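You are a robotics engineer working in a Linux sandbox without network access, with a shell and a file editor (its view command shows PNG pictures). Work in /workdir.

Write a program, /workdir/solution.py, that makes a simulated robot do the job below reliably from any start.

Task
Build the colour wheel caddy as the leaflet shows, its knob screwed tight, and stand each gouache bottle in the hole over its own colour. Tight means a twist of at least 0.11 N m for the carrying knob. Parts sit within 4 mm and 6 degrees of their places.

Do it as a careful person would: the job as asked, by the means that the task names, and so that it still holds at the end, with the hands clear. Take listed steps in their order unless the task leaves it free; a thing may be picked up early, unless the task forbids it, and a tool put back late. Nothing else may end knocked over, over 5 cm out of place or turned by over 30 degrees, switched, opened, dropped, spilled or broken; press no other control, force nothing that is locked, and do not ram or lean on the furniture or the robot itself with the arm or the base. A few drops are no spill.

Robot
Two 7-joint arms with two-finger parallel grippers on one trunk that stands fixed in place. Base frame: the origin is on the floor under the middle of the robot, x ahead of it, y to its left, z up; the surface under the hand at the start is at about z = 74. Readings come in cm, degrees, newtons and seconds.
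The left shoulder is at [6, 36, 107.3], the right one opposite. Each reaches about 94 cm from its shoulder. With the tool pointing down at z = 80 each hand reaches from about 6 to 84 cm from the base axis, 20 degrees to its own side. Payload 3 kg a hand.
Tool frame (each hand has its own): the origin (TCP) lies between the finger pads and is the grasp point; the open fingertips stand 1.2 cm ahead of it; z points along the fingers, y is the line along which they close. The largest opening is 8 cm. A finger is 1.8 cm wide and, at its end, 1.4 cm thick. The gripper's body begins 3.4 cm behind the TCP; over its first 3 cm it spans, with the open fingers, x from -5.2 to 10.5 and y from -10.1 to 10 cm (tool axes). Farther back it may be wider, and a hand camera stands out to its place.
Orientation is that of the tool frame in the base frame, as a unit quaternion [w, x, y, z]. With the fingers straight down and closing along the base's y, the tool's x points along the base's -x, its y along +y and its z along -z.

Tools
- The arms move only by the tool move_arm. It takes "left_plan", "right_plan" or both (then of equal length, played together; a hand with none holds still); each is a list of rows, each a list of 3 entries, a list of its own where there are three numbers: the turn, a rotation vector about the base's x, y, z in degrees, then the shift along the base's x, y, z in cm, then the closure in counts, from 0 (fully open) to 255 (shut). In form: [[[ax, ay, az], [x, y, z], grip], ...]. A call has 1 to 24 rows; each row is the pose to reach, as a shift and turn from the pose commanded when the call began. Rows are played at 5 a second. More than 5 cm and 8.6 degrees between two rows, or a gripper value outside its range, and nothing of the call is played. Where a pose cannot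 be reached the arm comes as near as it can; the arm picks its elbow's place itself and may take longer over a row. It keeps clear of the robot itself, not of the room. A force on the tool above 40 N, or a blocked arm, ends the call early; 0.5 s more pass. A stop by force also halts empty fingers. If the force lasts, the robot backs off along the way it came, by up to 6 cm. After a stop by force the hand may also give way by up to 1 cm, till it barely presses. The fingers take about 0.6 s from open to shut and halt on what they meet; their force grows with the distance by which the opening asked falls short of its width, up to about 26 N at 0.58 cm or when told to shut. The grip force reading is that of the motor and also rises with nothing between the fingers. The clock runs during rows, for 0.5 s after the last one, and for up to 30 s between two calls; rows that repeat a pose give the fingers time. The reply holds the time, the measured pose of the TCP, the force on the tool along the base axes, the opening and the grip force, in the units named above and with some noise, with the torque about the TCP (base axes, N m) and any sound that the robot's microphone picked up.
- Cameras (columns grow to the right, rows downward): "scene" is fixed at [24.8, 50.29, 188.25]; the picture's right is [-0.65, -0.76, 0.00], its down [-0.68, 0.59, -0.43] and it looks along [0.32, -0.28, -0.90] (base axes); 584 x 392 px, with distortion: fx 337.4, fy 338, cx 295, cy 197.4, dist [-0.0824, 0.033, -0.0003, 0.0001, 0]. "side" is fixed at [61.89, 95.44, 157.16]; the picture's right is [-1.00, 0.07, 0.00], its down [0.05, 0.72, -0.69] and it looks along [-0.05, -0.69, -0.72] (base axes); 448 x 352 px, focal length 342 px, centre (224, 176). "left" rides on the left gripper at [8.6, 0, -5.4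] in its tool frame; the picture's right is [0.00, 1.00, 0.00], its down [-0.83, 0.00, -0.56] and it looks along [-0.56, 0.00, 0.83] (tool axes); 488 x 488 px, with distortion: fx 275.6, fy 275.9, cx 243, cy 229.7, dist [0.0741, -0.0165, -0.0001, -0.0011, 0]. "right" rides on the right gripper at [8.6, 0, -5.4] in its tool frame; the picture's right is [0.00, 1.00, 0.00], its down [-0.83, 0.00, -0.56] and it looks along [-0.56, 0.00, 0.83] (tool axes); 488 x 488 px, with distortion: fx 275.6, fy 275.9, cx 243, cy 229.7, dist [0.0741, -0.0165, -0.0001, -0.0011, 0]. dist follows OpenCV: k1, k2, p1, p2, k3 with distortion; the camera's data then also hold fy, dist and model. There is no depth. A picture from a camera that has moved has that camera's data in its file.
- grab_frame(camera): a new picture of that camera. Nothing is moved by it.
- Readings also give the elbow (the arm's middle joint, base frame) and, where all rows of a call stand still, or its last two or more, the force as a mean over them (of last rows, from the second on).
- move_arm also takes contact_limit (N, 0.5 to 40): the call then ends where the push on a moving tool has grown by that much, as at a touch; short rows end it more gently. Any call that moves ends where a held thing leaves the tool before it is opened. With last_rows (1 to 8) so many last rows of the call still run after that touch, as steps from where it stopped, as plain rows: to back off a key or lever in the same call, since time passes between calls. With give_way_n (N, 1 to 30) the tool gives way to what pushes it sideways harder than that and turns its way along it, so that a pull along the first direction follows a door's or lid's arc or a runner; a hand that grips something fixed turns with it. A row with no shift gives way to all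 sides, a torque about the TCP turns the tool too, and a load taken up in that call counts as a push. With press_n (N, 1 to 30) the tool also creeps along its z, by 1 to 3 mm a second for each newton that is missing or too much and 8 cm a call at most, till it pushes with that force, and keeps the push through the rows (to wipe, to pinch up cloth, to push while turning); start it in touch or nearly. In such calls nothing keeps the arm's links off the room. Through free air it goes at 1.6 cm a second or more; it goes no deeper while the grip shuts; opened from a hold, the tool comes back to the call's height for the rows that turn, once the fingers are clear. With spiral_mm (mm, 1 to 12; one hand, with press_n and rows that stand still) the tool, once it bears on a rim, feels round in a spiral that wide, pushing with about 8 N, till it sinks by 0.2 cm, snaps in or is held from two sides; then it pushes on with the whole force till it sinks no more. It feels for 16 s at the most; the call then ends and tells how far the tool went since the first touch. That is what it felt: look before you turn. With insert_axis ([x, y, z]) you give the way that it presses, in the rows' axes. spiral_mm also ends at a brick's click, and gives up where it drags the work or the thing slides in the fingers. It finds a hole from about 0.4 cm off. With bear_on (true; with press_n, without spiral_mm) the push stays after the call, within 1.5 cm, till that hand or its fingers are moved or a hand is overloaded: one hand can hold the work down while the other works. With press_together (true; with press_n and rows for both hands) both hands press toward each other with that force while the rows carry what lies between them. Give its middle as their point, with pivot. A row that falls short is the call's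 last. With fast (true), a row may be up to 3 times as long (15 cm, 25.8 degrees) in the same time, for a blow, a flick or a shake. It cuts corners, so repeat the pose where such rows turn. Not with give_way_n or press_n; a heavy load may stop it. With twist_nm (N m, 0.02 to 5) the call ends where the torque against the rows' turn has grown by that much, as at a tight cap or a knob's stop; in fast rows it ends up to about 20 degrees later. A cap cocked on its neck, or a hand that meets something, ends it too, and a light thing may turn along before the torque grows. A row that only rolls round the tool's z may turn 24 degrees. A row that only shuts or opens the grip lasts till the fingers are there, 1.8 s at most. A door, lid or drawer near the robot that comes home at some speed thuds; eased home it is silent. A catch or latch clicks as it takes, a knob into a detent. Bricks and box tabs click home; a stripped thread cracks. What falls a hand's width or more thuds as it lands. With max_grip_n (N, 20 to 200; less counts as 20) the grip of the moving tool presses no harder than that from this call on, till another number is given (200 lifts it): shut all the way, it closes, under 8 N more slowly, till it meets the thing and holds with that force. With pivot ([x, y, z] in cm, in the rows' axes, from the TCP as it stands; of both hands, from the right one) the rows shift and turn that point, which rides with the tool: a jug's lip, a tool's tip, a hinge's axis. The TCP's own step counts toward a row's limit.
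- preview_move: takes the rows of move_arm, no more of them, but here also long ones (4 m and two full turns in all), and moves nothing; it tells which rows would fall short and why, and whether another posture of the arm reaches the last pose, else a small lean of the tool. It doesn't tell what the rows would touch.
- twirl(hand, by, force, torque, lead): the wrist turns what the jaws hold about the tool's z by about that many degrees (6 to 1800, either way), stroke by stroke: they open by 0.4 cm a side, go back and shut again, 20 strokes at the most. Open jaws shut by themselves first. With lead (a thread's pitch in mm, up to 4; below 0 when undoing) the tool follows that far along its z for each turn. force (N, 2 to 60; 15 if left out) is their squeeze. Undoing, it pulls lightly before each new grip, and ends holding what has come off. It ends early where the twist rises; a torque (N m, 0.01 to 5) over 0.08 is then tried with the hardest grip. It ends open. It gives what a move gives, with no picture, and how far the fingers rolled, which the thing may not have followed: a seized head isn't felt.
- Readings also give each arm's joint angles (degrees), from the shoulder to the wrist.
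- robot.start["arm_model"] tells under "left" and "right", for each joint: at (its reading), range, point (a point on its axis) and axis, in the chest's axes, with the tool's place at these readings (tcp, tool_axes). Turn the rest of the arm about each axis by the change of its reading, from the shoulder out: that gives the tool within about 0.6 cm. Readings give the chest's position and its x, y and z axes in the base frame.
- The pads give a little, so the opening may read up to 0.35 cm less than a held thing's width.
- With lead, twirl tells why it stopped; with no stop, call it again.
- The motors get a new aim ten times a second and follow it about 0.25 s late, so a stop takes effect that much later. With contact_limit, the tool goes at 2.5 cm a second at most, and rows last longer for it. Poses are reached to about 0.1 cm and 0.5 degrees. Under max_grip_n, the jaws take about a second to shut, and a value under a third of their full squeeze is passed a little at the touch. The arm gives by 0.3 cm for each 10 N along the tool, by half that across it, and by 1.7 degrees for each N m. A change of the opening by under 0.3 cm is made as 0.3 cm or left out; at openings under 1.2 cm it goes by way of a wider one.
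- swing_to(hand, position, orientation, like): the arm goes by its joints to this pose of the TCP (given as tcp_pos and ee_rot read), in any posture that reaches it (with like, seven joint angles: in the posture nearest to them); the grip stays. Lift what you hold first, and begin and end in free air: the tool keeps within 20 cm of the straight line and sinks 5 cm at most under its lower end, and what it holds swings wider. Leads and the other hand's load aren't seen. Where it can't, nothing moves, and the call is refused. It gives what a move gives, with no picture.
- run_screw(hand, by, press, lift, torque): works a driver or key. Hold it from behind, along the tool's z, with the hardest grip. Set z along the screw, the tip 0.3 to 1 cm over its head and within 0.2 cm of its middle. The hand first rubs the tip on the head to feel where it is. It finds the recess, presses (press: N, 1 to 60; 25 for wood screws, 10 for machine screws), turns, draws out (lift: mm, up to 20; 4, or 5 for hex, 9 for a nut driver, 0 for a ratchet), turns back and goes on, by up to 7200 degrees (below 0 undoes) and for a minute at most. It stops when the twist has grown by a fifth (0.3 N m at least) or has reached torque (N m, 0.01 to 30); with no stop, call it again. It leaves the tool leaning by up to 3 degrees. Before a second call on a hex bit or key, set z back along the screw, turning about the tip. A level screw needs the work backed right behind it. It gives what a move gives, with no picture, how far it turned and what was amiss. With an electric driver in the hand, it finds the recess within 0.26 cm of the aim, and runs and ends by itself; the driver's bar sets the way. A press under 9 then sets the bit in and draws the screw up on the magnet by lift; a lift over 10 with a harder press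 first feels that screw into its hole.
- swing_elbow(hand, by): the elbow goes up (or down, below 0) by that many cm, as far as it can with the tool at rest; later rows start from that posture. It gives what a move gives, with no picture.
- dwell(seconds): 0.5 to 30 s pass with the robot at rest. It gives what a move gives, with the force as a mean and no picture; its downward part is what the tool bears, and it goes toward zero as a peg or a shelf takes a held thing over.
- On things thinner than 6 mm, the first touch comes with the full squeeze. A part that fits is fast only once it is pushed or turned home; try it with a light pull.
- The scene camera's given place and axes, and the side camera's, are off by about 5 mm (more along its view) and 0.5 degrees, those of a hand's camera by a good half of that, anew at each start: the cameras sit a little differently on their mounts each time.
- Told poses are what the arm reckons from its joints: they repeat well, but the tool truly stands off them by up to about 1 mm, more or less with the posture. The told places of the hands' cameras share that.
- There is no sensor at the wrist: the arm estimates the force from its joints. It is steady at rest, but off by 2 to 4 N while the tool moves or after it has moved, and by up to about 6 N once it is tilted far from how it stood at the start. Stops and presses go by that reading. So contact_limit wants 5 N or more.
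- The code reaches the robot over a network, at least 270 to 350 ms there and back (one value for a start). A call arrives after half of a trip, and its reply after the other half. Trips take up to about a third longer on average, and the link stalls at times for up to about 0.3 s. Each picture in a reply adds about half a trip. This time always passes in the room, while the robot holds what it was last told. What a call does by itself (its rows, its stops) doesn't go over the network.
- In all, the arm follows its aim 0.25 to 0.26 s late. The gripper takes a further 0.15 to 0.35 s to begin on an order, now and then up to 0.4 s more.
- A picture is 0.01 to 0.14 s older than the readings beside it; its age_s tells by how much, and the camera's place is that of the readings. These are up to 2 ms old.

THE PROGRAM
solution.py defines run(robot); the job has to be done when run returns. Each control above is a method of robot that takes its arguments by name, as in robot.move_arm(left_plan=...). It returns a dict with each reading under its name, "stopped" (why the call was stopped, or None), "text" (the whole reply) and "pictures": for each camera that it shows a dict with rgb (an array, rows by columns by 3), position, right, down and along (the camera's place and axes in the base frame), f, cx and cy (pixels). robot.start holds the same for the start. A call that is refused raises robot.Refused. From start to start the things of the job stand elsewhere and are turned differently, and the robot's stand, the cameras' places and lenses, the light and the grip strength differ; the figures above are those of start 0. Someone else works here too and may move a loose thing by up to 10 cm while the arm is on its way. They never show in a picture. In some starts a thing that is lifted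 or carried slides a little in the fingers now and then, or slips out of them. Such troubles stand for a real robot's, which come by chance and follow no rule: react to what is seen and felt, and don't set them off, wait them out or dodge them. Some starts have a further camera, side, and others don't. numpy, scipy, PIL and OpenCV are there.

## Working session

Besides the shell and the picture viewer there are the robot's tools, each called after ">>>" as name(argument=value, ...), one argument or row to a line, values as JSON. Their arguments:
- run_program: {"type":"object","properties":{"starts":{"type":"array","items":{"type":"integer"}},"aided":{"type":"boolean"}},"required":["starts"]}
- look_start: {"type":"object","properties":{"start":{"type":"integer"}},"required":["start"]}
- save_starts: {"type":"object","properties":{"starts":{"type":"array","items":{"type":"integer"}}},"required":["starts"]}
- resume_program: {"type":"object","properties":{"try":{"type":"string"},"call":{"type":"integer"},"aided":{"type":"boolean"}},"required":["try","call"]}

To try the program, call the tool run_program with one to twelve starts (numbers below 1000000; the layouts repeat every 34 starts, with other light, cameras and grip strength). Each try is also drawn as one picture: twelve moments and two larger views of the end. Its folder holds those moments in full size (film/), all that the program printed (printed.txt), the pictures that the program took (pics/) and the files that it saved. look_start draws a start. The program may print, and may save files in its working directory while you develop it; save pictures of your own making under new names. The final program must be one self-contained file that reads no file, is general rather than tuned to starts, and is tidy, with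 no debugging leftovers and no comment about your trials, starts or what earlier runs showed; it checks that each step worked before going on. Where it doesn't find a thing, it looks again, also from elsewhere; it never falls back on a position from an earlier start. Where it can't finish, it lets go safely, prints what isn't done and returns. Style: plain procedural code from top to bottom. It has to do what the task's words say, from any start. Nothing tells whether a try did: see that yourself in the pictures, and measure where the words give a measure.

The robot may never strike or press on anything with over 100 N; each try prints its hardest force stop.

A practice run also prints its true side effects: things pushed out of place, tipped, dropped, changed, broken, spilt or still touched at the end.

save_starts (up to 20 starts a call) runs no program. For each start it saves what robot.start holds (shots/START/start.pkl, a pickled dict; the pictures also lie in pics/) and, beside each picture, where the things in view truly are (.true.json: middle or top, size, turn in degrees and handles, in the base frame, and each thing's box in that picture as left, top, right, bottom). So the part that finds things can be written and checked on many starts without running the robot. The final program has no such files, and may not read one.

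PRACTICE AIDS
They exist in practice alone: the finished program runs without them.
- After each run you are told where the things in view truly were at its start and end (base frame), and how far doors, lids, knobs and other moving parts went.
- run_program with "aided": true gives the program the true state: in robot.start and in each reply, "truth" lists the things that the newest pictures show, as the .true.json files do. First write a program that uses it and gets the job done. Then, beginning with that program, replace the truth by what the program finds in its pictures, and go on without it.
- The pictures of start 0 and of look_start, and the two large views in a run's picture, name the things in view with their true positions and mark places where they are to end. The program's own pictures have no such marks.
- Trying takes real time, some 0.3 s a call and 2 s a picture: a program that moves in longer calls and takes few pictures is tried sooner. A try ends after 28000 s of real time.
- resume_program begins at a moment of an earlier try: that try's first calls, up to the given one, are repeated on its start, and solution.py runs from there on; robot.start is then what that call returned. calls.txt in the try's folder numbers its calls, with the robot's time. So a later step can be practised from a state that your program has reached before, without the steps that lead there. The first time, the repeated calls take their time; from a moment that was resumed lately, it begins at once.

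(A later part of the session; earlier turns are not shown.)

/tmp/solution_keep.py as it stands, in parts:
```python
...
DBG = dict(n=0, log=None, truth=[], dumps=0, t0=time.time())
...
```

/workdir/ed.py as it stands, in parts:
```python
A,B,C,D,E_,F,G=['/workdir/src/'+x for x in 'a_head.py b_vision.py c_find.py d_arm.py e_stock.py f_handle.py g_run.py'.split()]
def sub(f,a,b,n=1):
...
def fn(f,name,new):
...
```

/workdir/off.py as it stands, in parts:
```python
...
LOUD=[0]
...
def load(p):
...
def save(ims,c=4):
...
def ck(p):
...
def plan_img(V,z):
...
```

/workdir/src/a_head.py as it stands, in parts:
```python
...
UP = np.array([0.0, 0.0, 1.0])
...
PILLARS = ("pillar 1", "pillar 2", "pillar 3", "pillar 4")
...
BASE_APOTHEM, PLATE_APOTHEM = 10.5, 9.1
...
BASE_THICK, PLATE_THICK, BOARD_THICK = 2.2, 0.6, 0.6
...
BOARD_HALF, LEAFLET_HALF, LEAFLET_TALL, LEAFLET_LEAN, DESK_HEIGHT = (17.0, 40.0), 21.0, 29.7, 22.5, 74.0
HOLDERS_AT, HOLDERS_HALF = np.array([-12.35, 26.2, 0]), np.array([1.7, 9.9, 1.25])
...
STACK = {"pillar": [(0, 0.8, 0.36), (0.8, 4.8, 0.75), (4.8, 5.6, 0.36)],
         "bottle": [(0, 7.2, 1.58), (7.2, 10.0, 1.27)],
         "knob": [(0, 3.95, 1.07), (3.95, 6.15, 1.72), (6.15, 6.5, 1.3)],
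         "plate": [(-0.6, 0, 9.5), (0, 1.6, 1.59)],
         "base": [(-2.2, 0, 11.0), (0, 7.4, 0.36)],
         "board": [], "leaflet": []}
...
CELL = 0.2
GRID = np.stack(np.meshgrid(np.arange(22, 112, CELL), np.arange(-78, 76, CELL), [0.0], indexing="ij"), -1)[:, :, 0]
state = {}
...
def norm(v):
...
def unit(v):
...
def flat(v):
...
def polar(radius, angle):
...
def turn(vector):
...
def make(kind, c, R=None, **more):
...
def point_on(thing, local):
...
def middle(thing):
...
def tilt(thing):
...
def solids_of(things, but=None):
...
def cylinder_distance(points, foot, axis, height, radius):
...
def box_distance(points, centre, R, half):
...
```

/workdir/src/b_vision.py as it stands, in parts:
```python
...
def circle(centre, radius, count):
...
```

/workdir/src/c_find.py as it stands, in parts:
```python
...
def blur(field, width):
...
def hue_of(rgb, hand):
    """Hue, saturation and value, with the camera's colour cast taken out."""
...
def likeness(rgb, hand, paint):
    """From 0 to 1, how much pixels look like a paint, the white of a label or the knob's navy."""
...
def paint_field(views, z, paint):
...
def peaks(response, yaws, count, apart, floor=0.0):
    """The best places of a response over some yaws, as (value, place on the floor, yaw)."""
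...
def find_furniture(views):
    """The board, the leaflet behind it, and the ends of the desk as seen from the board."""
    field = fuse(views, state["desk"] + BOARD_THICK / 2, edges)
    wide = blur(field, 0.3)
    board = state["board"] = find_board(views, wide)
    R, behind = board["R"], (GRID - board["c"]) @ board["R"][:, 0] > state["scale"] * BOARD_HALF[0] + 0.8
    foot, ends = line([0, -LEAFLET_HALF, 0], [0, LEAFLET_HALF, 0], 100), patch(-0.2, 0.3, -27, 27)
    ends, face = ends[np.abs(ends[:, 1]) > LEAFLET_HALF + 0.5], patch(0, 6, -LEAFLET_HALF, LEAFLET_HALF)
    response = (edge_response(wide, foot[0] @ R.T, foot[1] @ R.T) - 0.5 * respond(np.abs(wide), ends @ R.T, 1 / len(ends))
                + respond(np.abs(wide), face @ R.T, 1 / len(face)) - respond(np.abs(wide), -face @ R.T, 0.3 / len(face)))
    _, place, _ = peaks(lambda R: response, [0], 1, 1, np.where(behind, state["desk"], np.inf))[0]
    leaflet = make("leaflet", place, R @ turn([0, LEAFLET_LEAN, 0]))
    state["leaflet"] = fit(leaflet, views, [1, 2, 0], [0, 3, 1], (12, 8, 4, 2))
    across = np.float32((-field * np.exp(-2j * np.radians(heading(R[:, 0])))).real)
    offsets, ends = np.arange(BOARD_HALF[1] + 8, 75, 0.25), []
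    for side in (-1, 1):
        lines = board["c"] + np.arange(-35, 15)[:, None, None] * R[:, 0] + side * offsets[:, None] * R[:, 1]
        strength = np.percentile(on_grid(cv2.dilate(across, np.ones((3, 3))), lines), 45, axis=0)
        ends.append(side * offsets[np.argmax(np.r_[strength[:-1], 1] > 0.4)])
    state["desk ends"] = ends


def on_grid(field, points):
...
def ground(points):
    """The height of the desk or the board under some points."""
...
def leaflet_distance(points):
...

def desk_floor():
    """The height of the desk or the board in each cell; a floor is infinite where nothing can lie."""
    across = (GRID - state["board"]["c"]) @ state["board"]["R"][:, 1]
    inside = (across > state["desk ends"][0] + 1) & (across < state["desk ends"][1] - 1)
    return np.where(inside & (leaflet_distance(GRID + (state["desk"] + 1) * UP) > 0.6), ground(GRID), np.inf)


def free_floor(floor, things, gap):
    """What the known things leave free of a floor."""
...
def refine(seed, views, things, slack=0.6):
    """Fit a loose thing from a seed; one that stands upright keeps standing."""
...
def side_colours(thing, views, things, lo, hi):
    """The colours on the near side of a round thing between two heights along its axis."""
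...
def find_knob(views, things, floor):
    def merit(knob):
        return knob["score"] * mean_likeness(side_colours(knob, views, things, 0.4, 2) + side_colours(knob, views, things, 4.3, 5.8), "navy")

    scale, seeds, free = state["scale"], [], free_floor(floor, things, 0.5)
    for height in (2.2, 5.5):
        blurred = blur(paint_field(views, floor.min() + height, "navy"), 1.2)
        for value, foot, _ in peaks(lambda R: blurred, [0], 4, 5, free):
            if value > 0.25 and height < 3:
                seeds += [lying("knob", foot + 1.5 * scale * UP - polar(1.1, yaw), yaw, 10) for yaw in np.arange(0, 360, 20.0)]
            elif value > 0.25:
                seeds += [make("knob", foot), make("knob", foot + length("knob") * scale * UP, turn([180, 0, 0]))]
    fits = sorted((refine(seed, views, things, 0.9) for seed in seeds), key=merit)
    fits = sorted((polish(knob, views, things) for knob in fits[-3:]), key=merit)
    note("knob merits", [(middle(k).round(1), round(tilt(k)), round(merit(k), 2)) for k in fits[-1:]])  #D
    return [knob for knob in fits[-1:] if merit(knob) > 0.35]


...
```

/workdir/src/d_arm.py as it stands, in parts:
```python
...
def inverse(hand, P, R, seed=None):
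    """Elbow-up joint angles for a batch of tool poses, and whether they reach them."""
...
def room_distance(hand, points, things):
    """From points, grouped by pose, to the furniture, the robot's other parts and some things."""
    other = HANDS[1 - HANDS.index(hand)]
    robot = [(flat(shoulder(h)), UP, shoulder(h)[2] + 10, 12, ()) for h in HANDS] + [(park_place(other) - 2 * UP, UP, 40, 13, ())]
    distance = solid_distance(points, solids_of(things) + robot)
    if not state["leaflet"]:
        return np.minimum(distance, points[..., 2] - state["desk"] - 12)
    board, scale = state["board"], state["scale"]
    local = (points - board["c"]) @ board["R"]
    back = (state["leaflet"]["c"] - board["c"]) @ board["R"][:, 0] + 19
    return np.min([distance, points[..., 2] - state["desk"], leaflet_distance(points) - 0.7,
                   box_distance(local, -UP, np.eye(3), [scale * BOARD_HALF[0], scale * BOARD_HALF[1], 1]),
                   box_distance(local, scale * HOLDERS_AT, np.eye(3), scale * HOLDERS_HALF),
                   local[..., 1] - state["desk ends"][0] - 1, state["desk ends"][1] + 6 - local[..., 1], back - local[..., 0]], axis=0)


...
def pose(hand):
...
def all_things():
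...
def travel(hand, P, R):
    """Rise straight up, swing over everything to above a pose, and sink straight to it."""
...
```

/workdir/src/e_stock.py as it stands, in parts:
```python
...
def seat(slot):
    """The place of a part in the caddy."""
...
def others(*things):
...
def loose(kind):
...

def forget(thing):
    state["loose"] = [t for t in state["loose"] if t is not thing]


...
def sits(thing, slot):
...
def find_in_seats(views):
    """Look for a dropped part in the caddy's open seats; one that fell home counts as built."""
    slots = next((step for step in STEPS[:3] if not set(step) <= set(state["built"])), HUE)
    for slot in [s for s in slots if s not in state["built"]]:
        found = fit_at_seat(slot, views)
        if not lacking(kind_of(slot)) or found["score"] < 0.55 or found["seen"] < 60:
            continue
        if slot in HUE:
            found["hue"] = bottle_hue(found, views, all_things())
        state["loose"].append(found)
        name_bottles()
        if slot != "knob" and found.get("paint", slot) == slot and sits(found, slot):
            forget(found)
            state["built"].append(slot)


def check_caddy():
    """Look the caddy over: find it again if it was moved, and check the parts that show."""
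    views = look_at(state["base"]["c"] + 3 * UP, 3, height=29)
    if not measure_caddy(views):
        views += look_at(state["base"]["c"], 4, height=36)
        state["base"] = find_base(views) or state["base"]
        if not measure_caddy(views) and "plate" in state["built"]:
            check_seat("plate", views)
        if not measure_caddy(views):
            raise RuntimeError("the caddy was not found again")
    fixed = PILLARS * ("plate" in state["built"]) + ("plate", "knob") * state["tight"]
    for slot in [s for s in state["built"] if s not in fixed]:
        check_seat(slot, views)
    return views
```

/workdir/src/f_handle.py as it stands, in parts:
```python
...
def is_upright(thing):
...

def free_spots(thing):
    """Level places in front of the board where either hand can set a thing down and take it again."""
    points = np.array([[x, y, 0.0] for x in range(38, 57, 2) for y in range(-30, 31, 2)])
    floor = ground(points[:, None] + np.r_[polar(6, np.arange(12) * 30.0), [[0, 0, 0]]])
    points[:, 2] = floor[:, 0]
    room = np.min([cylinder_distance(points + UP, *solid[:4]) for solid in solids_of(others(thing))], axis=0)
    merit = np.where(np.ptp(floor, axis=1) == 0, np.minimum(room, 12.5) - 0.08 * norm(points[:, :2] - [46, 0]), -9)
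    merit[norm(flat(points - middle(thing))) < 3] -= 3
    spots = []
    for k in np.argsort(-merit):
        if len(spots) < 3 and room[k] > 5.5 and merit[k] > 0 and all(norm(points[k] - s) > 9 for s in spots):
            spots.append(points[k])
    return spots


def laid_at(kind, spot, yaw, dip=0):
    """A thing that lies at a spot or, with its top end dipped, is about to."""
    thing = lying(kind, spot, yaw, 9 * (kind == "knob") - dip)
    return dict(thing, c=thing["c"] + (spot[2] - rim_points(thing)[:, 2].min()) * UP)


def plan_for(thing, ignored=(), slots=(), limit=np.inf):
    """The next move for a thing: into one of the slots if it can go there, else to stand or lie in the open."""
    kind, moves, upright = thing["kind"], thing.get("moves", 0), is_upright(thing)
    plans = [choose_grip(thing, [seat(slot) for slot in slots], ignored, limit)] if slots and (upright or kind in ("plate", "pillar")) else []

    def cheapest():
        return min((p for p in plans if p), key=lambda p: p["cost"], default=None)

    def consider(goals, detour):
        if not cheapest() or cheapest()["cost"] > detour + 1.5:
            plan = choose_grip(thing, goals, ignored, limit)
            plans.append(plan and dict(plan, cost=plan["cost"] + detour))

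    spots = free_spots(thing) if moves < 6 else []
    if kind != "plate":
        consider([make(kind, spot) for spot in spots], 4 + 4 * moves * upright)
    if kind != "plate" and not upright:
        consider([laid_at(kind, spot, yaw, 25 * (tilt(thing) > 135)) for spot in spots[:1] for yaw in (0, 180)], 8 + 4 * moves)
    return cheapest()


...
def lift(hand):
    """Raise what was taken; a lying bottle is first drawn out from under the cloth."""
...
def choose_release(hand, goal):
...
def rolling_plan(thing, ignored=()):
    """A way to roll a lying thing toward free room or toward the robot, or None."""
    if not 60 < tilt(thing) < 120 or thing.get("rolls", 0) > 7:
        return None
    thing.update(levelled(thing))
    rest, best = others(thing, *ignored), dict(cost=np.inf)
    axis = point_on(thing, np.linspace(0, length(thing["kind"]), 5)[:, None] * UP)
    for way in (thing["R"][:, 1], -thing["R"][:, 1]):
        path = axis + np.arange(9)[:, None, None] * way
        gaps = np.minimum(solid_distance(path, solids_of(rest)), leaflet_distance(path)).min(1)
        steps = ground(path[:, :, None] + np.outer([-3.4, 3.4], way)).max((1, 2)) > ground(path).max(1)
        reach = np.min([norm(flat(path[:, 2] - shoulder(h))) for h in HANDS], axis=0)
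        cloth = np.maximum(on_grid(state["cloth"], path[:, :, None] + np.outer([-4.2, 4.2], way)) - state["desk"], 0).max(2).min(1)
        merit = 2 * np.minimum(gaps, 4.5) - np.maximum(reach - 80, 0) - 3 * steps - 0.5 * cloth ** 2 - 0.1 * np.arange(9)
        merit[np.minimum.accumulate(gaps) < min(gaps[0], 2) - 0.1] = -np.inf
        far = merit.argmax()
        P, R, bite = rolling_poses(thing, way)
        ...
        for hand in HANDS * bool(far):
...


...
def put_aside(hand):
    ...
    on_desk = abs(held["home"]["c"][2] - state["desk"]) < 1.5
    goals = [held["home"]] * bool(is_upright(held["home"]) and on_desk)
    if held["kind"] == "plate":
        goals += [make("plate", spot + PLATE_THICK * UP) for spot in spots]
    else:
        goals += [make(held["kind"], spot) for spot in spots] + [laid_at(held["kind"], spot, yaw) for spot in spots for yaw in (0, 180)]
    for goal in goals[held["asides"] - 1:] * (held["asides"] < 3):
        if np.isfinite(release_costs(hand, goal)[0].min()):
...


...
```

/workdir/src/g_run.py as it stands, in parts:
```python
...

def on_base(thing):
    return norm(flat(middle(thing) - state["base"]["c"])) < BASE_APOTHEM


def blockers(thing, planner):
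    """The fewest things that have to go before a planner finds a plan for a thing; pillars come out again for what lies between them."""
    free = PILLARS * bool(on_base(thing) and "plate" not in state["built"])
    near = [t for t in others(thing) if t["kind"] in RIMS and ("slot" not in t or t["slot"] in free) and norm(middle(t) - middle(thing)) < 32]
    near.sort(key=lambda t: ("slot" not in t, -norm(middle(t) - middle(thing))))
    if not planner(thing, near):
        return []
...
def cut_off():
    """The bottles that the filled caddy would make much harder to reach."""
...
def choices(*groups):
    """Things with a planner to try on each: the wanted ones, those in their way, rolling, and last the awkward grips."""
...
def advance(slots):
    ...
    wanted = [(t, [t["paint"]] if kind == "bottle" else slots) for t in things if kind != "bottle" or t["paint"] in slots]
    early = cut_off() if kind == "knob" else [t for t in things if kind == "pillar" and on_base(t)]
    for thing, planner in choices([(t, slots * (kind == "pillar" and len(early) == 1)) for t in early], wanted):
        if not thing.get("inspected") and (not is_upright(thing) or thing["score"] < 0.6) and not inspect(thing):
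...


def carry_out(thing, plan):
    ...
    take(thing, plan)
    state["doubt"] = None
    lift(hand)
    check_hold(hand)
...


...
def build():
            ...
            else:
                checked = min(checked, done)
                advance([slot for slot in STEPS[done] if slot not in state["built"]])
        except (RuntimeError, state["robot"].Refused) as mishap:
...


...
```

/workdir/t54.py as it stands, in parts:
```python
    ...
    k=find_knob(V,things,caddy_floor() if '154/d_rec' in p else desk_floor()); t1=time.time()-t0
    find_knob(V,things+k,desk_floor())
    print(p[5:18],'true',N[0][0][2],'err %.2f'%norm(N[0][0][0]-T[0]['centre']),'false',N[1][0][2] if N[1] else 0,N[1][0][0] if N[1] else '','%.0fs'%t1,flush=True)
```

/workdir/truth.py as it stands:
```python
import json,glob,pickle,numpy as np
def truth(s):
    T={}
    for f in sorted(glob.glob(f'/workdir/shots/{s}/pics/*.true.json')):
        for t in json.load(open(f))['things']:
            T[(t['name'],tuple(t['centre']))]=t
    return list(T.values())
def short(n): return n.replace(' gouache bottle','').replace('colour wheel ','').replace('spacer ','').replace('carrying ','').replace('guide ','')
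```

```bash
cd /workdir && cat > e.py <<'E'
from ed import *
sub(C,'''def desk_floor():''','''def holder_distance(points):
    return box_distance(points, point_on(state["board"], HOLDERS_AT), state["board"]["R"], state["scale"] * HOLDERS_HALF)


def desk_floor():''')
sub(C,'''    board = state["board"]
    holders = box_distance((GRID + board["c"][2] * UP - board["c"]) @ board["R"], scale * HOLDERS_AT, np.eye(3), scale * HOLDERS_HALF)
''','''    holders = holder_distance(GRID + state["board"]["c"][2] * UP)
''')
sub(D,'''    return np.min([distance, points[..., 2] - state["desk"], leaflet_distance(points) - 0.7,
                   box_distance(local, -UP, np.eye(3), [scale * BOARD_HALF[0], scale * BOARD_HALF[1], 1]),
                   box_distance(local, scale * HOLDERS_AT, np.eye(3), scale * HOLDERS_HALF),
''','''    return np.min([distance, points[..., 2] - state["desk"], leaflet_distance(points) - 0.7, holder_distance(points),
                   box_distance(local, -UP, np.eye(3), [scale * BOARD_HALF[0], scale * BOARD_HALF[1], 1]),
''')
fn(G,'on_base','')
sub(E_,'''def forget(thing):''','''def on_base(thing):
    return norm(flat(middle(thing) - state["base"]["c"])) < BASE_APOTHEM + 7 * (thing["kind"] == "plate")


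def stray_plates():
    """The loose plate, if it lies on the base or the pillars."""
    return [plate for plate in loose("plate") if on_base(plate)]


def forget(thing):''')
sub(E_,'''    fixed = PILLARS * ("plate" in state["built"]) + ("plate", "knob") * state["tight"]''',
'''    fixed = PILLARS * bool("plate" in state["built"] or stray_plates()) + ("plate", "knob") * state["tight"]''')
sub(E_,'''    """Look for a dropped part in the caddy's open seats; one that fell home counts as built."""''',
'''    """Look for a lost part in the caddy's open seats; one that is home counts as built unless it fell there."""''')
sub(E_,'''        if slot != "knob" and found.get("paint", slot) == slot and sits(found, slot):''',
'''        if found["kind"] not in ("knob", state["fallen"]) and found.get("paint", slot) == slot and sits(found, slot):''')
sub(G,'''    early = cut_off() if kind == "knob" else [t for t in things if kind == "pillar" and on_base(t)]
    for thing, planner in choices([(t, slots * (kind == "pillar" and len(early) == 1)) for t in early], wanted):''',
'''    early = cut_off() if kind == "knob" else stray_plates() or [t for t in things if kind == "pillar" and on_base(t)]
    for thing, planner in choices([(t, slots * (t["kind"] == "pillar" and len(early) == 1)) for t in early], wanted):''')
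sub(G,'''    state["doubt"] = None
    lift(hand)''','''    state["doubt"], state["fallen"] = None, None
    lift(hand)''')
sub(G,'''                checked = min(checked, done)
''','''                checked = 0 if stray_plates() else min(checked, done)
''')
fn(F,'free_spots','''
def free_spots(thing):
    """Level places near the robot where a hand can set a thing down and take it again."""
    wider = 5.5 * (thing["kind"] == "plate")
    points = np.array([[x, y, 0.0] for x in np.arange(38, 57 + 3 * wider, 2) for y in np.arange(-30, 31 + 4 * wider, 2)])
    around = points[:, None] + np.r_[polar(6 + 0.8 * wider, np.arange(12) * 30.0), [[0, 0, 0]]]
    points[:, 2] = ground(points)
    level = (np.ptp(ground(around), axis=1) == 0) & (holder_distance(points) > 3 + 1.4 * wider)
    level &= on_grid(state["cloth"], around).max(1) < state["desk"] + 0.5
    room = np.min([cylinder_distance(points + UP, *solid[:4]) for solid in solids_of(others(thing))], axis=0) - wider
    merit = np.where(level, np.minimum(room, 12.5) - 0.08 * norm(points[:, :2] - [46, 0]), -9)
    merit[norm(flat(points - middle(thing))) < 3] -= 3
    spots = []
    for k in np.argsort(-merit):
        if len(spots) < 3 and room[k] > 5.5 and merit[k] > 0 and all(norm(points[k] - s) > 9 for s in spots):
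            spots.append(points[k])
    return spots


def stood_at(kind, spot):
    return make(kind, spot - state["scale"] * STACK[kind][0][0] * UP)
''')
sub(F,'''    if kind != "plate":
        consider([make(kind, spot) for spot in spots], 4 + 4 * moves * upright)
''','''    consider([stood_at(kind, spot) for spot in spots], 4 + 4 * moves * upright)
''')
sub(F,'''    goals = [held["home"]] * bool(is_upright(held["home"]) and on_desk)
    if held["kind"] == "plate":
        goals += [make("plate", spot + PLATE_THICK * UP) for spot in spots]
    else:
        goals += [make(held["kind"], spot) for spot in spots] + [laid_at(held["kind"], spot, yaw) for spot in spots for yaw in (0, 180)]
''','''    goals = [held["home"]] * bool(is_upright(held["home"]) and on_desk) + [stood_at(held["kind"], spot) for spot in spots]
    goals += [laid_at(held["kind"], spot, yaw) for spot in spots for yaw in (0, 180) if held["kind"] != "plate"]
''')
sub(F,'''    if not 60 < tilt(thing) < 120 or thing.get("rolls", 0) > 7:''','''    if thing["kind"] == "plate" or not 60 < tilt(thing) < 120 or thing.get("rolls", 0) > 7:''')
E
python3 e.py; python3 lg.py 034_start154 355 372 all | cut -c1-220;  python3 lg.py 034_start142 1050 1066 all | cut -c1-220
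```

```text
 355 look left
 355 travel left [77.39 23.04 90.83] level 13.5 detour 0 room 2.8 q [10. 41. 0. 82. -0. 57. 70.]
 356 swing_to {'hand': 'left'} l [77.41, 23.06, 90.8] F [0.2, -0.4, 1.1] w 8.0
 357 look left
 357 follow plate None [76.56 21.63 77.08] moved [-0.01 -0. -0. ] tilt 11.2 score 0.85 TRUE[guide e[-0.01 0.01 0.04] tilt 11.2/11]
 357 PLAN plate None [76.56 21.63 77.08] tilt 11 left ((1.3642857142857143, 8, 0, 1.6), (180)) cost 1.7 plate [73.65 9.86 81.26] 0.0
 357 travel left [76.65 21.86 87.06] level 13.5 detour 0 room 2.8 q [11. 42. 0. 83. 4. 55. -102.]
 358 swing_to {'hand': 'left'} l [76.71, 21.85, 88.85] F [-1.2, -1.5, 0.1] w 8.0
 359 move_arm {} l [76.63, 21.87, 87.11] F [-0.7, -2.2, 0.6] w 8.0
 360 look left
 360 follow plate None [76.6 21.65 77.07] moved [0.04 0.02 -0.01] tilt 11.3 score 0.92 TRUE[guide e[0.03 0.03 0.04] tilt 11.3/11]
 361 move_arm {} l [76.72, 21.9, 80.99] F [-0.7, -2.2, 2.0] w 4.6
 362 look left
 362 follow plate None [76.61 21.64 77.08] moved [0.01 -0. 0.01] tilt 11.2 score 0.92 TRUE[guide e[0.04 0.03 0.05] tilt 11.2/11]
 363 move_arm {'contact_limit': 9} l [76.63, 21.84, 78.42] F [0.7, -1.5, 3.4] w 4.6
 364 look left
 364 at grip [-0. 0. 0.02] 0.88 TRUE[guide e[0.03 0.04 0.06] tilt 11.2/11] tcp err [-0.06 -0.04 0.07]
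 365 move_arm {} l [76.63, 21.87, 78.41] F [-0.18, -0.7, 1.35] w 2.98
 366 look left
 367 move_arm {} l [76.64, 21.82, 80.41] F [0.1, -1.4, 0.1] w 2.98
 368 move_arm {} l [76.61, 21.88, 84.43] F [-0.5, -2.0, -0.9] w 2.98
 369 look left
 369 hold plate same 0.96 TRUE[guide e[-0.02 0.06 0.07] tilt 10.9/11]
 369 release cost 0.12
 369 MISHAP no clear way for the left hand at call 369
 369 CHECKPOINT ['pillar 3']
 369 release cost 0.17
 369 travel left [46. -0.1 81.22] level 13.5 detour 0 room 2.8 q [43. 15. -0. 125. -8. 45. -41.]
 370 move_arm {} l [76.62, 21.87, 91.33] F [-0.5, -0.9, 0.8] w 2.98
 371 swing_to {'hand': 'left'} l [45.97, -0.09, 89.68] F [0.1, -1.2, -0.4] w 2.98
 372 move_arm {} l [46.04, -0.12, 81.28] F [-1.0, -0.6, -0.2] w 2.98
1050 move_arm {} r [64.55, 4.92, 97.33] F [-0.8, 0.7, -3.7] w 3.44
1051 look right
1051 plate [0.04 -0.03 0.02] 0.20 score 0.91 313
1051 base [0.01 0.01 0.02] 0.00 score 0.93 64 TRUE[colour e[0.04 -0. 0.03] tilt 0.0/0]
1051 seated? yellow [0.02 -0.06 -0.01] tilt 0.2 score 0.75 147 TRUE[yellow e[-0.01 -0.04 0.04] tilt 0.2/0]
1051 CHECKPOINT ['yellow']
1051 PLAN bottle orange [79.65 -16.94 79.93] tilt 0 right ((9.0, 10, 0, 1.8), (105)) cost 1.6 orange [69.4 3.25 76.38] 0.0
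1052 move_arm {} r [64.55, 4.9, 97.41] F [-0.93, -0.59, -2.87] w 7.98
1052 travel right [79.65 -16.94 93.09] level 13.5 detour 0 room 2.8 q [17. 48. -0. 67. -11. 66. -84.]
1053 swing_to {'hand': 'right'} r [79.72, -16.98, 93.13] F [0.0, 2.0, -0.9] w 7.98
1054 look right
1054 follow bottle orange [79.45 -16.86 79.82] moved [-0.19 0.08 -0.1 ] tilt 0.0 score 0.70 TRUE[orange e[-0.05 0.04 -0.18] tilt 0.0/0]
1054 follow bottle teal [73.08 -25.65 80.01] moved [-0.08 0.03 0.01] tilt 0.0 score 0.72 TRUE[teal e[-0.02 -0.05 0.01] tilt 0.0/0]
1054 follow bottle blue [81.35 -1.34 79.87] moved [0.03 0.14 -0.16] tilt 0.0 score 0.78 TRUE[blue e[0.05 0.16 -0.13] tilt 0.0/0]
1055 move_arm {} r [79.32, -16.78, 86.93] F [0.3, 0.7, -0.7] w 4.28
1056 look right
1056 follow bottle orange [79.46 -16.88 79.88] moved [0.01 -0.02 0.05] tilt 0.0 score 0.65 TRUE[orange e[-0.04 0.02 -0.12] tilt 0.0/0]
1057 move_arm {'contact_limit': 9} r [79.52, -16.9, 83.86] F [0.9, 0.1, -1.5] w 4.28
1058 look right
1058 at grip [0.01 -0.03 0.06] 0.63 TRUE[orange e[-0.04 -0.01 -0.07] tilt 0.0/0] tcp err [0.06 -0.02 0.01]
1059 move_arm {} r [79.53, -16.9, 83.91] F [0.99, 0.19, -1.35] w 2.42
1060 look right
1061 move_arm {} r [79.5, -16.94, 85.89] F [0.0, 0.5, -4.2] w 2.42
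1062 move_arm {} r [79.49, -16.91, 89.87] F [-0.5, 0.4, -4.7] w 2.42
1063 look right
1063 hold bottle same 0.97 TRUE[orange e[0.02 0.02 -0.09] tilt 0.3/0]
1063 release cost 0.98
1063 MISHAP no clear way for the right hand at call 1063
1063 CHECKPOINT ['yellow']
1063 release cost 0.19
1063 travel right [79.48 -17.03 88.9 ] level 13.5 detour 0 room 2.8 q [17. 47. -0. 62. -11. 73. -75.]
1064 move_arm {} r [79.49, -16.91, 96.92] F [0.6, -1.1, -2.2] w 2.42
1065 swing_to {'hand': 'right'} r [79.54, -17.05, 96.94] F [-0.1, 0.7, -1.6] w 2.42
1066 move_arm {} r [79.43, -16.99, 88.85] F [-0.9, 0.7, -1.6] w 2.42
```

```bash
cd /workdir && cat /tmp/bash_jobs.1000/bb5f0ba7a044/stdout /tmp/bash_jobs.1000/bb5f0ba7a044/stderr; cat > t55.py <<'E'
from off import *
import off
for c,slot,hand,rise in (('034_start154/c_0369.pkl','plate','left',7.5),('034_start142/c_1063.pkl','orange','right',11)):
    ck(c); P,R=choose_release(hand,seat(slot)); here,axes=pose(hand)
    now=np.array([state["reading"][hand + "_joint angles"]]); print(now, P, R[:,2])
    for z in (0,4,8,12,16):
        print(z,inverse(hand,(here+z*UP)[None],axes[None],now),inverse(hand,(P+(z+rise)*UP)[None],R[None]))
    for d in (0,6,9,12,15):
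        print(d,inverse(hand,(P+rise*UP+d*unit(flat(here-P)))[None],R[None]),leaflet_distance(P+rise*UP+d*unit(flat(here-P))))
E
python3 t55.py
```

```text
034_start157/ true 0.24 err 19.17 false 0.24 [22.4 10.3 75. ] 5s
034_start154/ true 0.44 err 0.14 false 0.01 [34.8 25.2 77.4] 5s
034_start142/ true 0.54 err 0.14 false 0.06 [ 29.3 -14.8  77.4] 5s
032_start46/d true 0.65 err 0.00 false 0.16 [ 54.9 -11.   76.2] 11s
027_start67/d true 0.67 err 0.10 false 0.16 [ 61.9 -17.2  76.3] 10s
027_start21/d true 0.68 err 0.10 false 0.21 [ 87.  -26.3  75.4] 11s
027_start23/d true 0.69 err 0.17 false 0.08 [ 45.6 -21.7  77.7] 4s
033_start130/ true 0.69 err 0.20 false 0.13 [ 50.3 -29.   75.1] 4s

032_start43/d true 0.76 err 0.14 false 0.55 [ 57.5 -15.4  76.8] 4s
034_start138/ true 0.83 err 0.00 false 0.5 [ 56.6 -34.4  75.6] 4s
034_start145/ true 0.71 err 0.10 false 0.41 [ 57.6 -16.1  76.8] 5s
028_start25/d true 0.8 err 0.10 false 0.4 [ 43.8 -21.   74.9] 6s
026_start20/d true 0.83 err 0.10 false 0.37 [ 30.  -22.8  75.1] 5s
025_start1/d_ true 0.73 err 0.51 false 0.37 [32.3 30.7 75.9] 6s
034_start157/ true 0.24 err 19.17 false 0.24 [22.4 10.3 75. ] 5s
025_start1/d_ true 0.73 err 0.51 false 0.37 [32.3 30.7 75.9] 6s
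028_start30/d true 0.72 err 0.24 false 0.18 [ 73.9 -56.4  75.1] 10s
[[   9.    46.1    2.2   83.5    1.7   50.9 -100.8]] [73.74  9.82 82.65] [-0.13  0.05 -0.99]
0 (array([[  10.73,   46.09,    0.02,   83.51,    3.85,   50.84, -102.  ]]), array([ True])) (array([[21.1 , 47.6 ,  0.  , 70.31,  0.13, 69.88,  0.86]]), array([ True]))
4 (array([[  10.7 ,   42.45,    0.01,   83.54,    3.68,   54.44, -101.74]]), array([ True])) (array([[21.1 , 45.15,  0.  , 68.59,  0.13, 74.05,  0.86]]), array([ True]))
8 (array([[  10.67,   39.31,    0.01,   82.72,    3.52,   58.39, -101.48]]), array([ True])) (array([[21.1 , 43.4 ,  0.  , 65.69,  0.12, 78.7 ,  0.87]]), array([ True]))
12 (array([[  10.63,   36.7 ,    0.01,   81.02,    3.37,   62.7 , -101.22]]), array([ True])) (array([[21.1 , 42.51,  0.  , 61.35,  0.12, 83.93,  0.88]]), array([ True]))
16 (array([[  10.6 ,   34.68,    0.  ,   78.37,    3.25,   67.36, -100.96]]), array([ True])) (array([[21.1 , 42.81,  0.  , 55.  ,  0.12, 89.98,  0.89]]), array([ True]))
0 (array([[21.1 , 47.6 ,  0.  , 70.31,  0.13, 69.88,  0.86]]), array([ True])) 20.928930476651843
6 (array([[16.52, 46.24, -0.  , 72.71, -0.54, 68.83, -3.45]]), array([ True])) 20.015490120023212
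9 (array([[14.21, 46.  , -0.  , 73.14, -0.87, 68.61, -5.62]]), array([ True])) 19.558769941708892
12 (array([[11.9 , 46.03, -0.  , 73.09, -1.21, 68.59, -7.79]]), array([ True])) 19.102049763394575
15 (array([[ 9.59, 46.35, -0.  , 72.54, -1.54, 68.78, -9.96]]), array([ True])) 18.645329585080255
[[ 16.1  50.2   0.9  67.8 -12.4  63.3 -82.8]] [69.28  3.24 85.32] [-0.18 -0.01 -0.98]
0 (array([[ 16.76,  50.24,   0.  ,  67.7 , -11.5 ,  63.21, -83.12]]), array([ True])) (array([[30.55, 51.35,  0.  , 54.46,  4.84, 83.31, 27.09]]), array([ True]))
4 (array([[ 16.86,  47.63,   0.  ,  66.32, -11.13,  67.13, -83.89]]), array([ True])) (array([[30.49, 51.09,  0.  , 49.08,  4.8 , 88.93, 27.51]]), array([ True]))
8 (array([[ 16.97,  45.73,   0.  ,  63.74, -10.81,  71.55, -84.7 ]]), array([ True])) (array([[30.42, 53.47,  0.  , 39.02,  4.82, 96.59, 28.08]]), array([ True]))
12 (array([[ 17.08,  44.69,   0.  ,  59.72, -10.54,  76.55, -85.56]]), array([ True])) (array([[ 30.08,  56.53,   0.82,  38.  ,   4.3 , 105.21,  28.9 ]]), array([False]))
16 (array([[ 17.2 ,  44.83,   0.  ,  53.67, -10.34,  82.38, -86.53]]), array([ True])) (array([[ 29.86,  53.4 ,   1.43,  38.  ,   3.96, 111.11,  29.41]]), array([False]))
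0 (array([[30.55, 51.35,  0.  , 54.46,  4.84, 83.31, 27.09]]), array([ True])) 24.670463167908316
6 (array([[26.11, 50.82,  0.  , 55.31,  4.12, 83.32, 22.78]]), array([ True])) 22.406971593918115
9 (array([[23.89, 51.2 ,  0.  , 54.61,  3.75, 83.78, 20.66]]), array([ True])) 21.27522580692301
12 (array([[21.67, 52.04,  0.  , 53.11,  3.37, 84.58, 18.56]]), array([ True])) 20.14348001992791
15 (array([[19.47, 53.41,  0.  , 50.65,  2.99, 85.78, 16.49]]), array([ True])) 19.011734232932806
```

```bash
cd /workdir && cat > t56.py <<'E'
from off import *
import off
for p in ('032_start43','034_start138','034_start145','028_start25','026_start20','025_start1'):
    load(glob.glob('runs/'+p+'/d_survey*')[0][5:]); print(p,[x['centre'] for x in DBG['truth'] if 'knob' in x['name']])
V=load('034_start157/d_recover_0566.pkl'); T=[x for x in DBG['truth'] if 'knob' in x['name']][0]
things=all_things(); s=state['scale']
k=refine(make('knob',np.array(T['centre'])+3.25*s*UP,turn([180,0,0])),V,things,0.9)
for band in ((0.4,2),(4.3,5.8)):
  for h,rgb in side_colours(k, V, things, *band):
    if len(rgb): print(band,len(rgb),np.median(rgb,0),np.median(np.array(hue_of(rgb,h)),1),likeness(rgb,h,'navy').mean())
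floor=desk_floor(); free=free_floor(floor, things, 0.5)
blurred = blur(paint_field(V, floor.min() + 5.5, "navy"), 1.2)
print([(round(v,2),f) for v,f,_ in peaks(lambda R: blurred, [0], 8, 5, free)])
off.command=lambda *a,**k: dict(stopped=None,text='')
off.free_move=lambda *a,**k:None
LOUD[0]=1
for c,slot,hand,rise in (('034_start154/c_0369.pkl','plate','left',7.5),('034_start142/c_1063.pkl','orange','right',11)):
    ck(c); P,R=choose_release(hand,seat(slot)); here,axes=pose(hand)
    for d in (0,4,9,15):
      for a in (-25,25):
        try: travel(hand,P+rise*UP+d*unit(flat(here-P))@turn([0,0,a]),R)
        except RuntimeError as e: print(d,a,e)
E
python3 t56.py
```

```text
032_start43 [[57.6, -15.4, 76.7]]
034_start138 [[57.0, -34.8, 75.6]]
034_start145 [[57.6, -15.4, 76.7]]
028_start25 [[43.9, -20.6, 74.9]]
026_start20 [[68.3, -6.0, 75.9]]
025_start1 [[49.6, -22.5, 75.5]]
(0.4, 2) 16 [58.65 54.27 49.17] [11.63  0.11  0.23] 1.0
(0.4, 2) 16 [63.75 58.33 60.26] [289.26   0.1    0.26] 0.9921111
(0.4, 2) 16 [47.29 43.09 44.14] [303.8    0.1    0.19] 1.0
(0.4, 2) 16 [48.63 44.27 47.75] [282.5    0.14   0.2 ] 1.0
(0.4, 2) 16 [43.65 39.37 39.11] [285.14   0.12   0.17] 1.0
(4.3, 5.8) 16 [64.52 54.98 46.15] [22.97  0.21  0.25] 0.79678607
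(4.3, 5.8) 16 [69.58 61.32 55.34] [14.53  0.17  0.27] 0.7560253
(4.3, 5.8) 16 [49.42 44.62 44.92] [22.37  0.15  0.21] 0.82791567
(4.3, 5.8) 16 [53.93 47.36 45.52] [255.61   0.13   0.22] 0.9278254
(4.3, 5.8) 16 [45.16 38.31 34.95] [21.57  0.15  0.18] 0.9406276
[(np.float64(0.88), array([26.4,  7. , 73.8])), (np.float64(0.88), array([26.2, 22. , 73.8])), (np.float64(0.88), array([26.4, 17. , 73.8])), (np.float64(0.87), array([26.6, 12. , 73.8])), (np.float64(0.86), array([26.8,  2. , 73.8])), (np.float64(0.77), array([27. , -3. , 73.8])), (np.float64(0.74), array([27. , 27. , 73.8])), (np.float64(0.7), array([ 27.4, -15.8,  73.8]))]
release cost 0.12
travel left [73.74  9.82 90.15] level 13.5 detour 0 room 2.8 q [21. 48.  0. 70.  0. 70.  1.]
travel left [73.74  9.82 90.15] level 13.5 detour 0 room 2.8 q [21. 48.  0. 70.  0. 70.  1.]
travel left [72.94 13.74 90.15] level 13.5 detour 0 room 2.8 q [18. 43. -0. 79. -0. 66. -2.]
travel left [76.23 12.96 90.15] level 13.5 detour 0 room 2.8 q [18. 51. -0. 64. -0. 72. -2.]
travel left [71.93 18.64 90.15] level 13.5 detour 0 room 2.8 q [15. 38. -0. 87. -1. 63. -5.]
travel left [79.33 16.88 90.15] level 13.5 detour 0 room 2.8 q [15. 57. -0. 54. -1. 77. -5.]
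travel left [70.72 24.52 90.15] level 13.5 detour 0 room 2.8 q [10. 34. -0. 94. -2. 60. -9.]
15 25 no clear way for the left hand
release cost 0.98
travel right [69.28  3.24 96.32] level 13.5 detour 0 room 2.8 q [31. 51.  0. 54.  5. 84. 27.]
travel right [69.28  3.24 96.32] level 13.5 detour 0 room 2.8 q [31. 51.  0. 54.  5. 84. 27.]
travel right [72.43  0.77 96.32] level 13.5 detour 0 room 2.8 q [28. 59.  0. 40.  4. 90. 25.]
travel right [69.41 -0.76 96.32] level 13.5 detour 0 room 1.5 q [28. 45.  0. 64.  4. 80. 24.]
9 -25 no clear way for the right hand
travel right [69.57 -5.75 96.32] level 13.5 detour 0 room 2.8 q [24. 40.  0. 73.  4. 76. 21.]
15 -25 no clear way for the right hand
travel right [ 69.77 -11.75  96.32] level 13.5 detour 0 room 2.8 q [20. 35.  0. 81.  3. 74. 16.]
```

```bash
cd /workdir && cat > e.py <<'E'
from ed import *
sub(C,'''        blurred = blur(paint_field(views, floor.min() + height, "navy"), 1.2)
        for value, foot, _ in peaks(lambda R: blurred, [0], 4, 5, free):
''','''        blurred = blur(paint_field(views, floor.min() + height, "navy"), 1.2)
        blobs = blurred - cv2.morphologyEx(blurred, cv2.MORPH_OPEN, cv2.getStructuringElement(cv2.MORPH_RECT, (60, 1)))
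        for value, foot, _ in peaks(lambda R: blobs, [0], 4, 5, free):
''')
E
python3 e.py; sed -i 's/    find_knob(V,things+k,desk_floor())/    find_knob(V,things+k,np.where(norm(flat(GRID-T[0]["centre"]))<5,np.inf,desk_floor()))/' t54.py
(python3 t54.py 0 > v/a0.txt 2>&1 & python3 t54.py 1 > v/a1.txt 2>&1 &) ; sleep 240; cat v/a0.txt v/a1.txt | sort -k3 -n | head -8; echo; cat v/a0.txt v/a1.txt | sort -k7 -nr | head -6
```

```text
034_start154/ true 0.44 err 0.14 false 0  5s
034_start142/ true 0.54 err 0.14 false 0.13 [42.8 -9.8 78.2] 5s
032_start46/d true 0.65 err 0.00 false 0.14 [ 74.1 -52.4  75.9] 10s
033_start130/ true 0.69 err 0.20 false 0.02 [ 61.3 -69.3  76.8] 4s
033_start49/d true 0.7 err 0.10 false 0.03 [ 89.1 -40.6  74.5] 7s
033_start76/d true 0.7 err 0.10 false 0.41 [30.5 25.3 74.9] 5s
028_start111/ true 0.71 err 0.14 false 0.09 [ 69.5 -60.8  75.8] 7s
032_start65/d true 0.71 err 0.00 false 0.15 [ 67.4 -61.5  75.9] 9s

033_start76/d true 0.7 err 0.10 false 0.41 [30.5 25.3 74.9] 5s
032_start54/d true 0.74 err 0.14 false 0.34 [ 30.9 -23.7  75.2] 7s
032_start38/d true 0.79 err 0.10 false 0.32 [31.8 30.3 75.4] 8s
034_start137/ true 0.77 err 0.00 false 0.29 [31.8 30.8 75.2] 4s
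033_start72/d true 0.77 err 0.10 false 0.23 [31.3 26.7 75.5] 8s
034_start157/ true 0.77 err 0.00 false 0.21 [ 21.2 -20.   75.1] 4s
```

```bash
cd /workdir && python3 lg.py 034_start157 366 395 | cut -c1-200 | grep -v "swing\|look\|travel" | head -30; python3 lg.py 034_start142 511 540 | cut -c1-200 | grep -v "swing\|look\|travel\|stock\|seated" | head -20
```

```text
 367 base [-0. 0.01 -0.01] 0.00 score 0.96 631 TRUE[colour e[0.03 0.07 0.03] tilt 0.0/0]
 367 seated? pillar 4 [-0.02 -0.01 0. ] tilt 0.4 score 0.85 152 TRUE[spacer e[-0.02 0.1 0.04] tilt 0.4/0]
 367 seated? pillar 1 [0.02 0.01 0. ] tilt 0.4 score 0.84 152 TRUE[spacer e[0.01 0.04 0.04] tilt 0.4/0]
 367 seated? pillar 3 [0.03 -0.02 -0. ] tilt 0.3 score 0.85 155 TRUE[spacer e[0. 0.08 0.03] tilt 0.3/0]
 367 seated? pillar 2 [0.03 -0.01 0.01] tilt 0.0 score 0.84 156 TRUE[spacer e[-0.01 0.01 0.05] tilt 0.0/0]
 367 follow bottle blue [79.28 11.39 79.42] moved [0.02 -0. -0.01] tilt 0.0 score 0.76 TRUE[blue e[0.08 -0.01 0.02] tilt 0.0/0]
 367 follow knob None [56.27 -11.93 76.14] moved [-0. -0. -0.02] tilt 79.5 score 0.88 TRUE[carrying e[-0.03 0.07 0.04] tilt 79.5/80]
 367 follow plate None [68.06 27.48 76.53] moved [-0.01 0. 0.02] tilt 9.2 score 0.94 TRUE[guide e[-0.04 0.06 0.02] tilt 9.2/9]
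 367 seated? plate [-0.04 -0.05 0.04] tilt 0.7 score 0.24 1402 TRUE[guide e[-3.21 -14.89 4.73] tilt 0.7/9]
 367 CHECKPOINT ['pillar 2']
 373 follow plate None [68.04 27.47 76.57] moved [-0.03 -0.01 0.04] tilt 9.3 score 0.93 TRUE[guide e[-0.06 0.05 0.06] tilt 9.3/9]
 373 PLAN plate None [68.04 27.47 76.57] tilt 9 left ((1.3642857142857143, 8, 0, 1.6), (270)) cost 1.7 plate [64.93 12.67 81.2 ] 0.0
 376 follow plate None [68.08 27.46 76.58] moved [0.04 -0.01 0.01] tilt 9.2 score 0.98 TRUE[guide e[-0.02 0.04 0.07] tilt 9.2/9]
 378 MISHAP the plate is not where it was at call 378
 378 CHECKPOINT ['pillar 2']
 394 base [-0. -0.01 -0.01] -0.04 score 0.96 632 TRUE[colour e[0.03 0.05 0.02] tilt 0.0/0]
 394 seated? pillar 4 [-0.02 -0.01 0. ] tilt 0.3 score 0.85 152 TRUE[spacer e[-0.03 0.08 0.03] tilt 0.3/0]
 394 seated? pillar 1 [0.02 0.01 0.01] tilt 0.1 score 0.84 152 TRUE[spacer e[0.01 0.03 0.03] tilt 0.1/0]
 394 seated? pillar 3 [0.02 -0.02 -0. ] tilt 0.1 score 0.85 156 TRUE[spacer e[-0.01 0.07 0.03] tilt 0.1/0]
 394 seated? pillar 2 [0.02 -0.01 0.01] tilt 0.2 score 0.83 156 TRUE[spacer e[-0.02 -0. 0.04] tilt 0.2/0]
 394 follow bottle blue [79.26 11.38 79.42] moved [-0.02 -0.01 -0. ] tilt 0.0 score 0.78 TRUE[blue e[0.06 -0.02 0.02] tilt 0.0/0]
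 394 follow knob None [56.26 -11.97 76.1 ] moved [-0.02 -0.04 -0.04] tilt 79.5 score 0.89 TRUE[carrying e[-0.04 0.03 0. ] tilt 79.5/80]
 394 follow plate None [67.99 27.45 76.72] moved [-0.09 -0.01 0.13] tilt 10.0 score 0.20 TRUE[guide e[-5.61 -8.17 1.6 ] tilt 10.0/0]
 394 seated? plate [-0.06 0. 0.01] tilt 0.6 score 0.24 1410 TRUE[guide e[-8.72 -23.04 6.09] tilt 0.6/0]
 394 plates [(([73.6, 35.7, 75.1]), 0, (0.95), 1280), (([73.6, 35.7, 75.1]), 0, (0.83), 1279), (([85. , 40.8, 75. ]), 0, (0.25), 963), (([85. , 40.8, 74.8]), 1, (0.24), 949), (([68.8, 40.4, 75. ]), 1,
 394 CHECKPOINT ['pillar 2']
 394 PLAN plate None [73.62 35.75 75.08] tilt 0 left ((1.25, 0, 0, 1.6), (270)) cost 0.9 plate [64.93 12.65 81.19] 0.0
 512 base [0.03 0.03 0.04] -0.06 score 0.95 569 TRUE[colour e[0.03 0.04 0.07] tilt 0.0/0]
 512 follow bottle yellow [62.48 -19.37 80.17] moved [0.04 0.04 0.1 ] tilt 0.0 score 0.73 TRUE[yellow e[0.08 0.03 0.17] tilt 0.0/0]
 512 follow bottle orange [79.46 -16.9 80.18] moved [0.06 0.02 0.11] tilt 0.0 score 0.76 TRUE[orange e[0.06 0. 0.18] tilt 0.0/0]
 512 follow bottle blue [81.36 -1.46 80.11] moved [0.02 0. 0.08] tilt 0.0 score 0.77 TRUE[blue e[0.06 0.04 0.11] tilt 0.0/0]
 512 follow plate None [61.43 9.84 78.76] moved [0. 0. 0.] tilt 20.0 score 0.91 TRUE[guide e[0.02 0.01 0.02] tilt 20.0/20]
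 512 CHECKPOINT ['pillar 2']
 518 follow plate None [61.42 9.86 78.78] moved [-0. 0.02 0.02] tilt 20.1 score 0.91 TRUE[guide e[0.01 0.04 0.04] tilt 20.1/20]
 518 PLAN plate None [61.42 9.86 78.78] tilt 20 left ((1.4642857142857142, 15, 0, 1.6), (270)) cost 1.6 plate [64.63 -1.66 81.85] 0.0
 520 follow plate None [61.4 9.87 78.79] moved [-0.02 0. 0.01] tilt 20.1 score 0.97 TRUE[guide e[-0.01 0.04 0.06] tilt 20.1/20]
 522 MISHAP the plate is not where it was at call 522
 522 CHECKPOINT ['pillar 2']
 538 base [-0. -0.01 -0. ] 0.02 score 0.95 570 TRUE[colour e[0.03 0.03 0.07] tilt 0.0/0]
 538 follow bottle yellow [62.48 -19.38 80.16] moved [-0.01 -0. -0.01] tilt 0.0 score 0.75 TRUE[yellow e[0.08 0.02 0.16] tilt 0.0/0]
 538 follow bottle orange [79.49 -16.93 80.15] moved [0.02 -0.04 -0.04] tilt 0.0 score 0.76 TRUE[orange e[0.09 -0.03 0.15] tilt 0.0/0]
 538 follow bottle blue [81.39 -1.47 80.08] moved [0.03 -0.01 -0.03] tilt 0.0 score 0.78 TRUE[blue e[0.09 0.03 0.08] tilt 0.0/0]
 538 follow plate None [61.49 9.85 78.91] moved [0.09 -0.01 0.11] tilt 20.4 score 0.21 TRUE[guide e[-3.72 -7.67 2.17] tilt 20.4/7]
 538 plates [(([65.3, 17.6, 76.2]), 1, (0.39), 1465), (([65.3, 17.5, 76.1]), 1, (0.35), 1461), (([51.9, 29.7, 75.9]), 0, (0.16), 659), (([51.9, 29.7, 75.9]), 0, (0.15), 649), (([58.8, 21.4, 75.7]), 0,
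 538 plates [(([65.3, 17.6, 76.8]), 7, (0.9), 1529), (([65.3, 17.6, 76.8]), 7, (0.8), 1526), (([62.8, -20. , 83. ]), 13, (0.22), 456), (([62.8, -20. , 82.9]), 13, (0.21), 464), (([74.2, -29.5, 81.4]),
 538 CHECKPOINT ['pillar 2']
 538 PLAN plate None [65.31 17.61 76.77] tilt 7 left ((1.25, 0, 0, 1.6), (270)) cost 0.9 plate [64.63 -1.67 81.85] 0.0
```

```bash
cd /workdir && pkill -f t54.py; cat > e.py <<'E'
from ed import *
sub(C,'''        blurred = blur(paint_field(views, floor.min() + height, "navy"), 1.2)
        blobs = blurred - cv2.morphologyEx(blurred, cv2.MORPH_OPEN, cv2.getStructuringElement(cv2.MORPH_RECT, (60, 1)))
        for value, foot, _ in peaks(lambda R: blobs, [0], 4, 5, free):
            if value > 0.25 and height < 3:''','''        field = paint_field(views, floor.min() + height, "navy")
        for value, foot, _ in peaks(lambda R: blur(field, 1.2) - 2 * blur(field, 4.5), [0], 3, 5, free):
            if value > 0.15 and height < 3:''')
sub(C,'''            elif value > 0.25:
                seeds += [make("knob"''','''            elif value > 0.15:
                seeds += [make("knob"''')
E
python3 e.py
(python3 t54.py 0 > v/a0.txt 2>&1 & python3 t54.py 1 > v/a1.txt 2>&1 &) ; sleep 420; cat v/a0.txt v/a1.txt | sort -k3 -n | head -6; echo; cat v/a0.txt v/a1.txt | sort -k7 -nr | head -6; cat v/a?.txt | wc -l
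```

```text
034_start154/ true 0.44 err 0.14 false 0.01 [34.5 21.  77.4] 5s
034_start142/ true 0.54 err 0.14 false 0.13 [42.8 -9.8 78.2] 5s
032_start46/d true 0.65 err 0.00 false 0.05 [ 72.3 -51.9  77.4] 6s
027_start67/d true 0.67 err 0.10 false 0  4s
027_start21/d true 0.68 err 0.10 false 0.21 [ 87.  -26.3  75.4] 7s
027_start23/d true 0.69 err 0.17 false 0.0 [ 35.  -62.   77.7] 3s

033_start76/d true 0.7 err 0.10 false 0.47 [30.4 26.6 75. ] 4s
025_start1/d_ true 0.73 err 0.51 false 0.37 [32.3 30.7 75.9] 4s
026_start20/d true 0.83 err 0.10 false 0.36 [ 30.  -22.9  75.1] 5s
032_start54/d true 0.74 err 0.14 false 0.35 [ 30.6 -24.6  75.1] 5s
032_start38/d true 0.79 err 0.10 false 0.31 [31.9 31.4 75.4] 6s
034_start150/ true 0.75 err 0.10 false 0.29 [29.9 31.9 74.8] 3s
77
```

```bash
cd /workdir && cat > t57.py <<'E'
from off import *
ims=[]
for p,c in (('033_start76',[30.4,26.6,75]),('025_start1',[32.3,30.7,75.9]),('032_start54',[30.6,-24.6,75.1])):
    V=load(glob.glob('runs/'+p+'/d_survey*')[0][5:])
    im=plan_img(V,state['desk']+2.2); u=((np.array(c[:2])-GRID[0,0,:2])/CELL).astype(int); cv2.circle(im,(u[1],u[0]),16,(0,0,255),1); ims.append(im[:200])
save(ims,1)
E
python3 t57.py
```

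```text
(no output)
```

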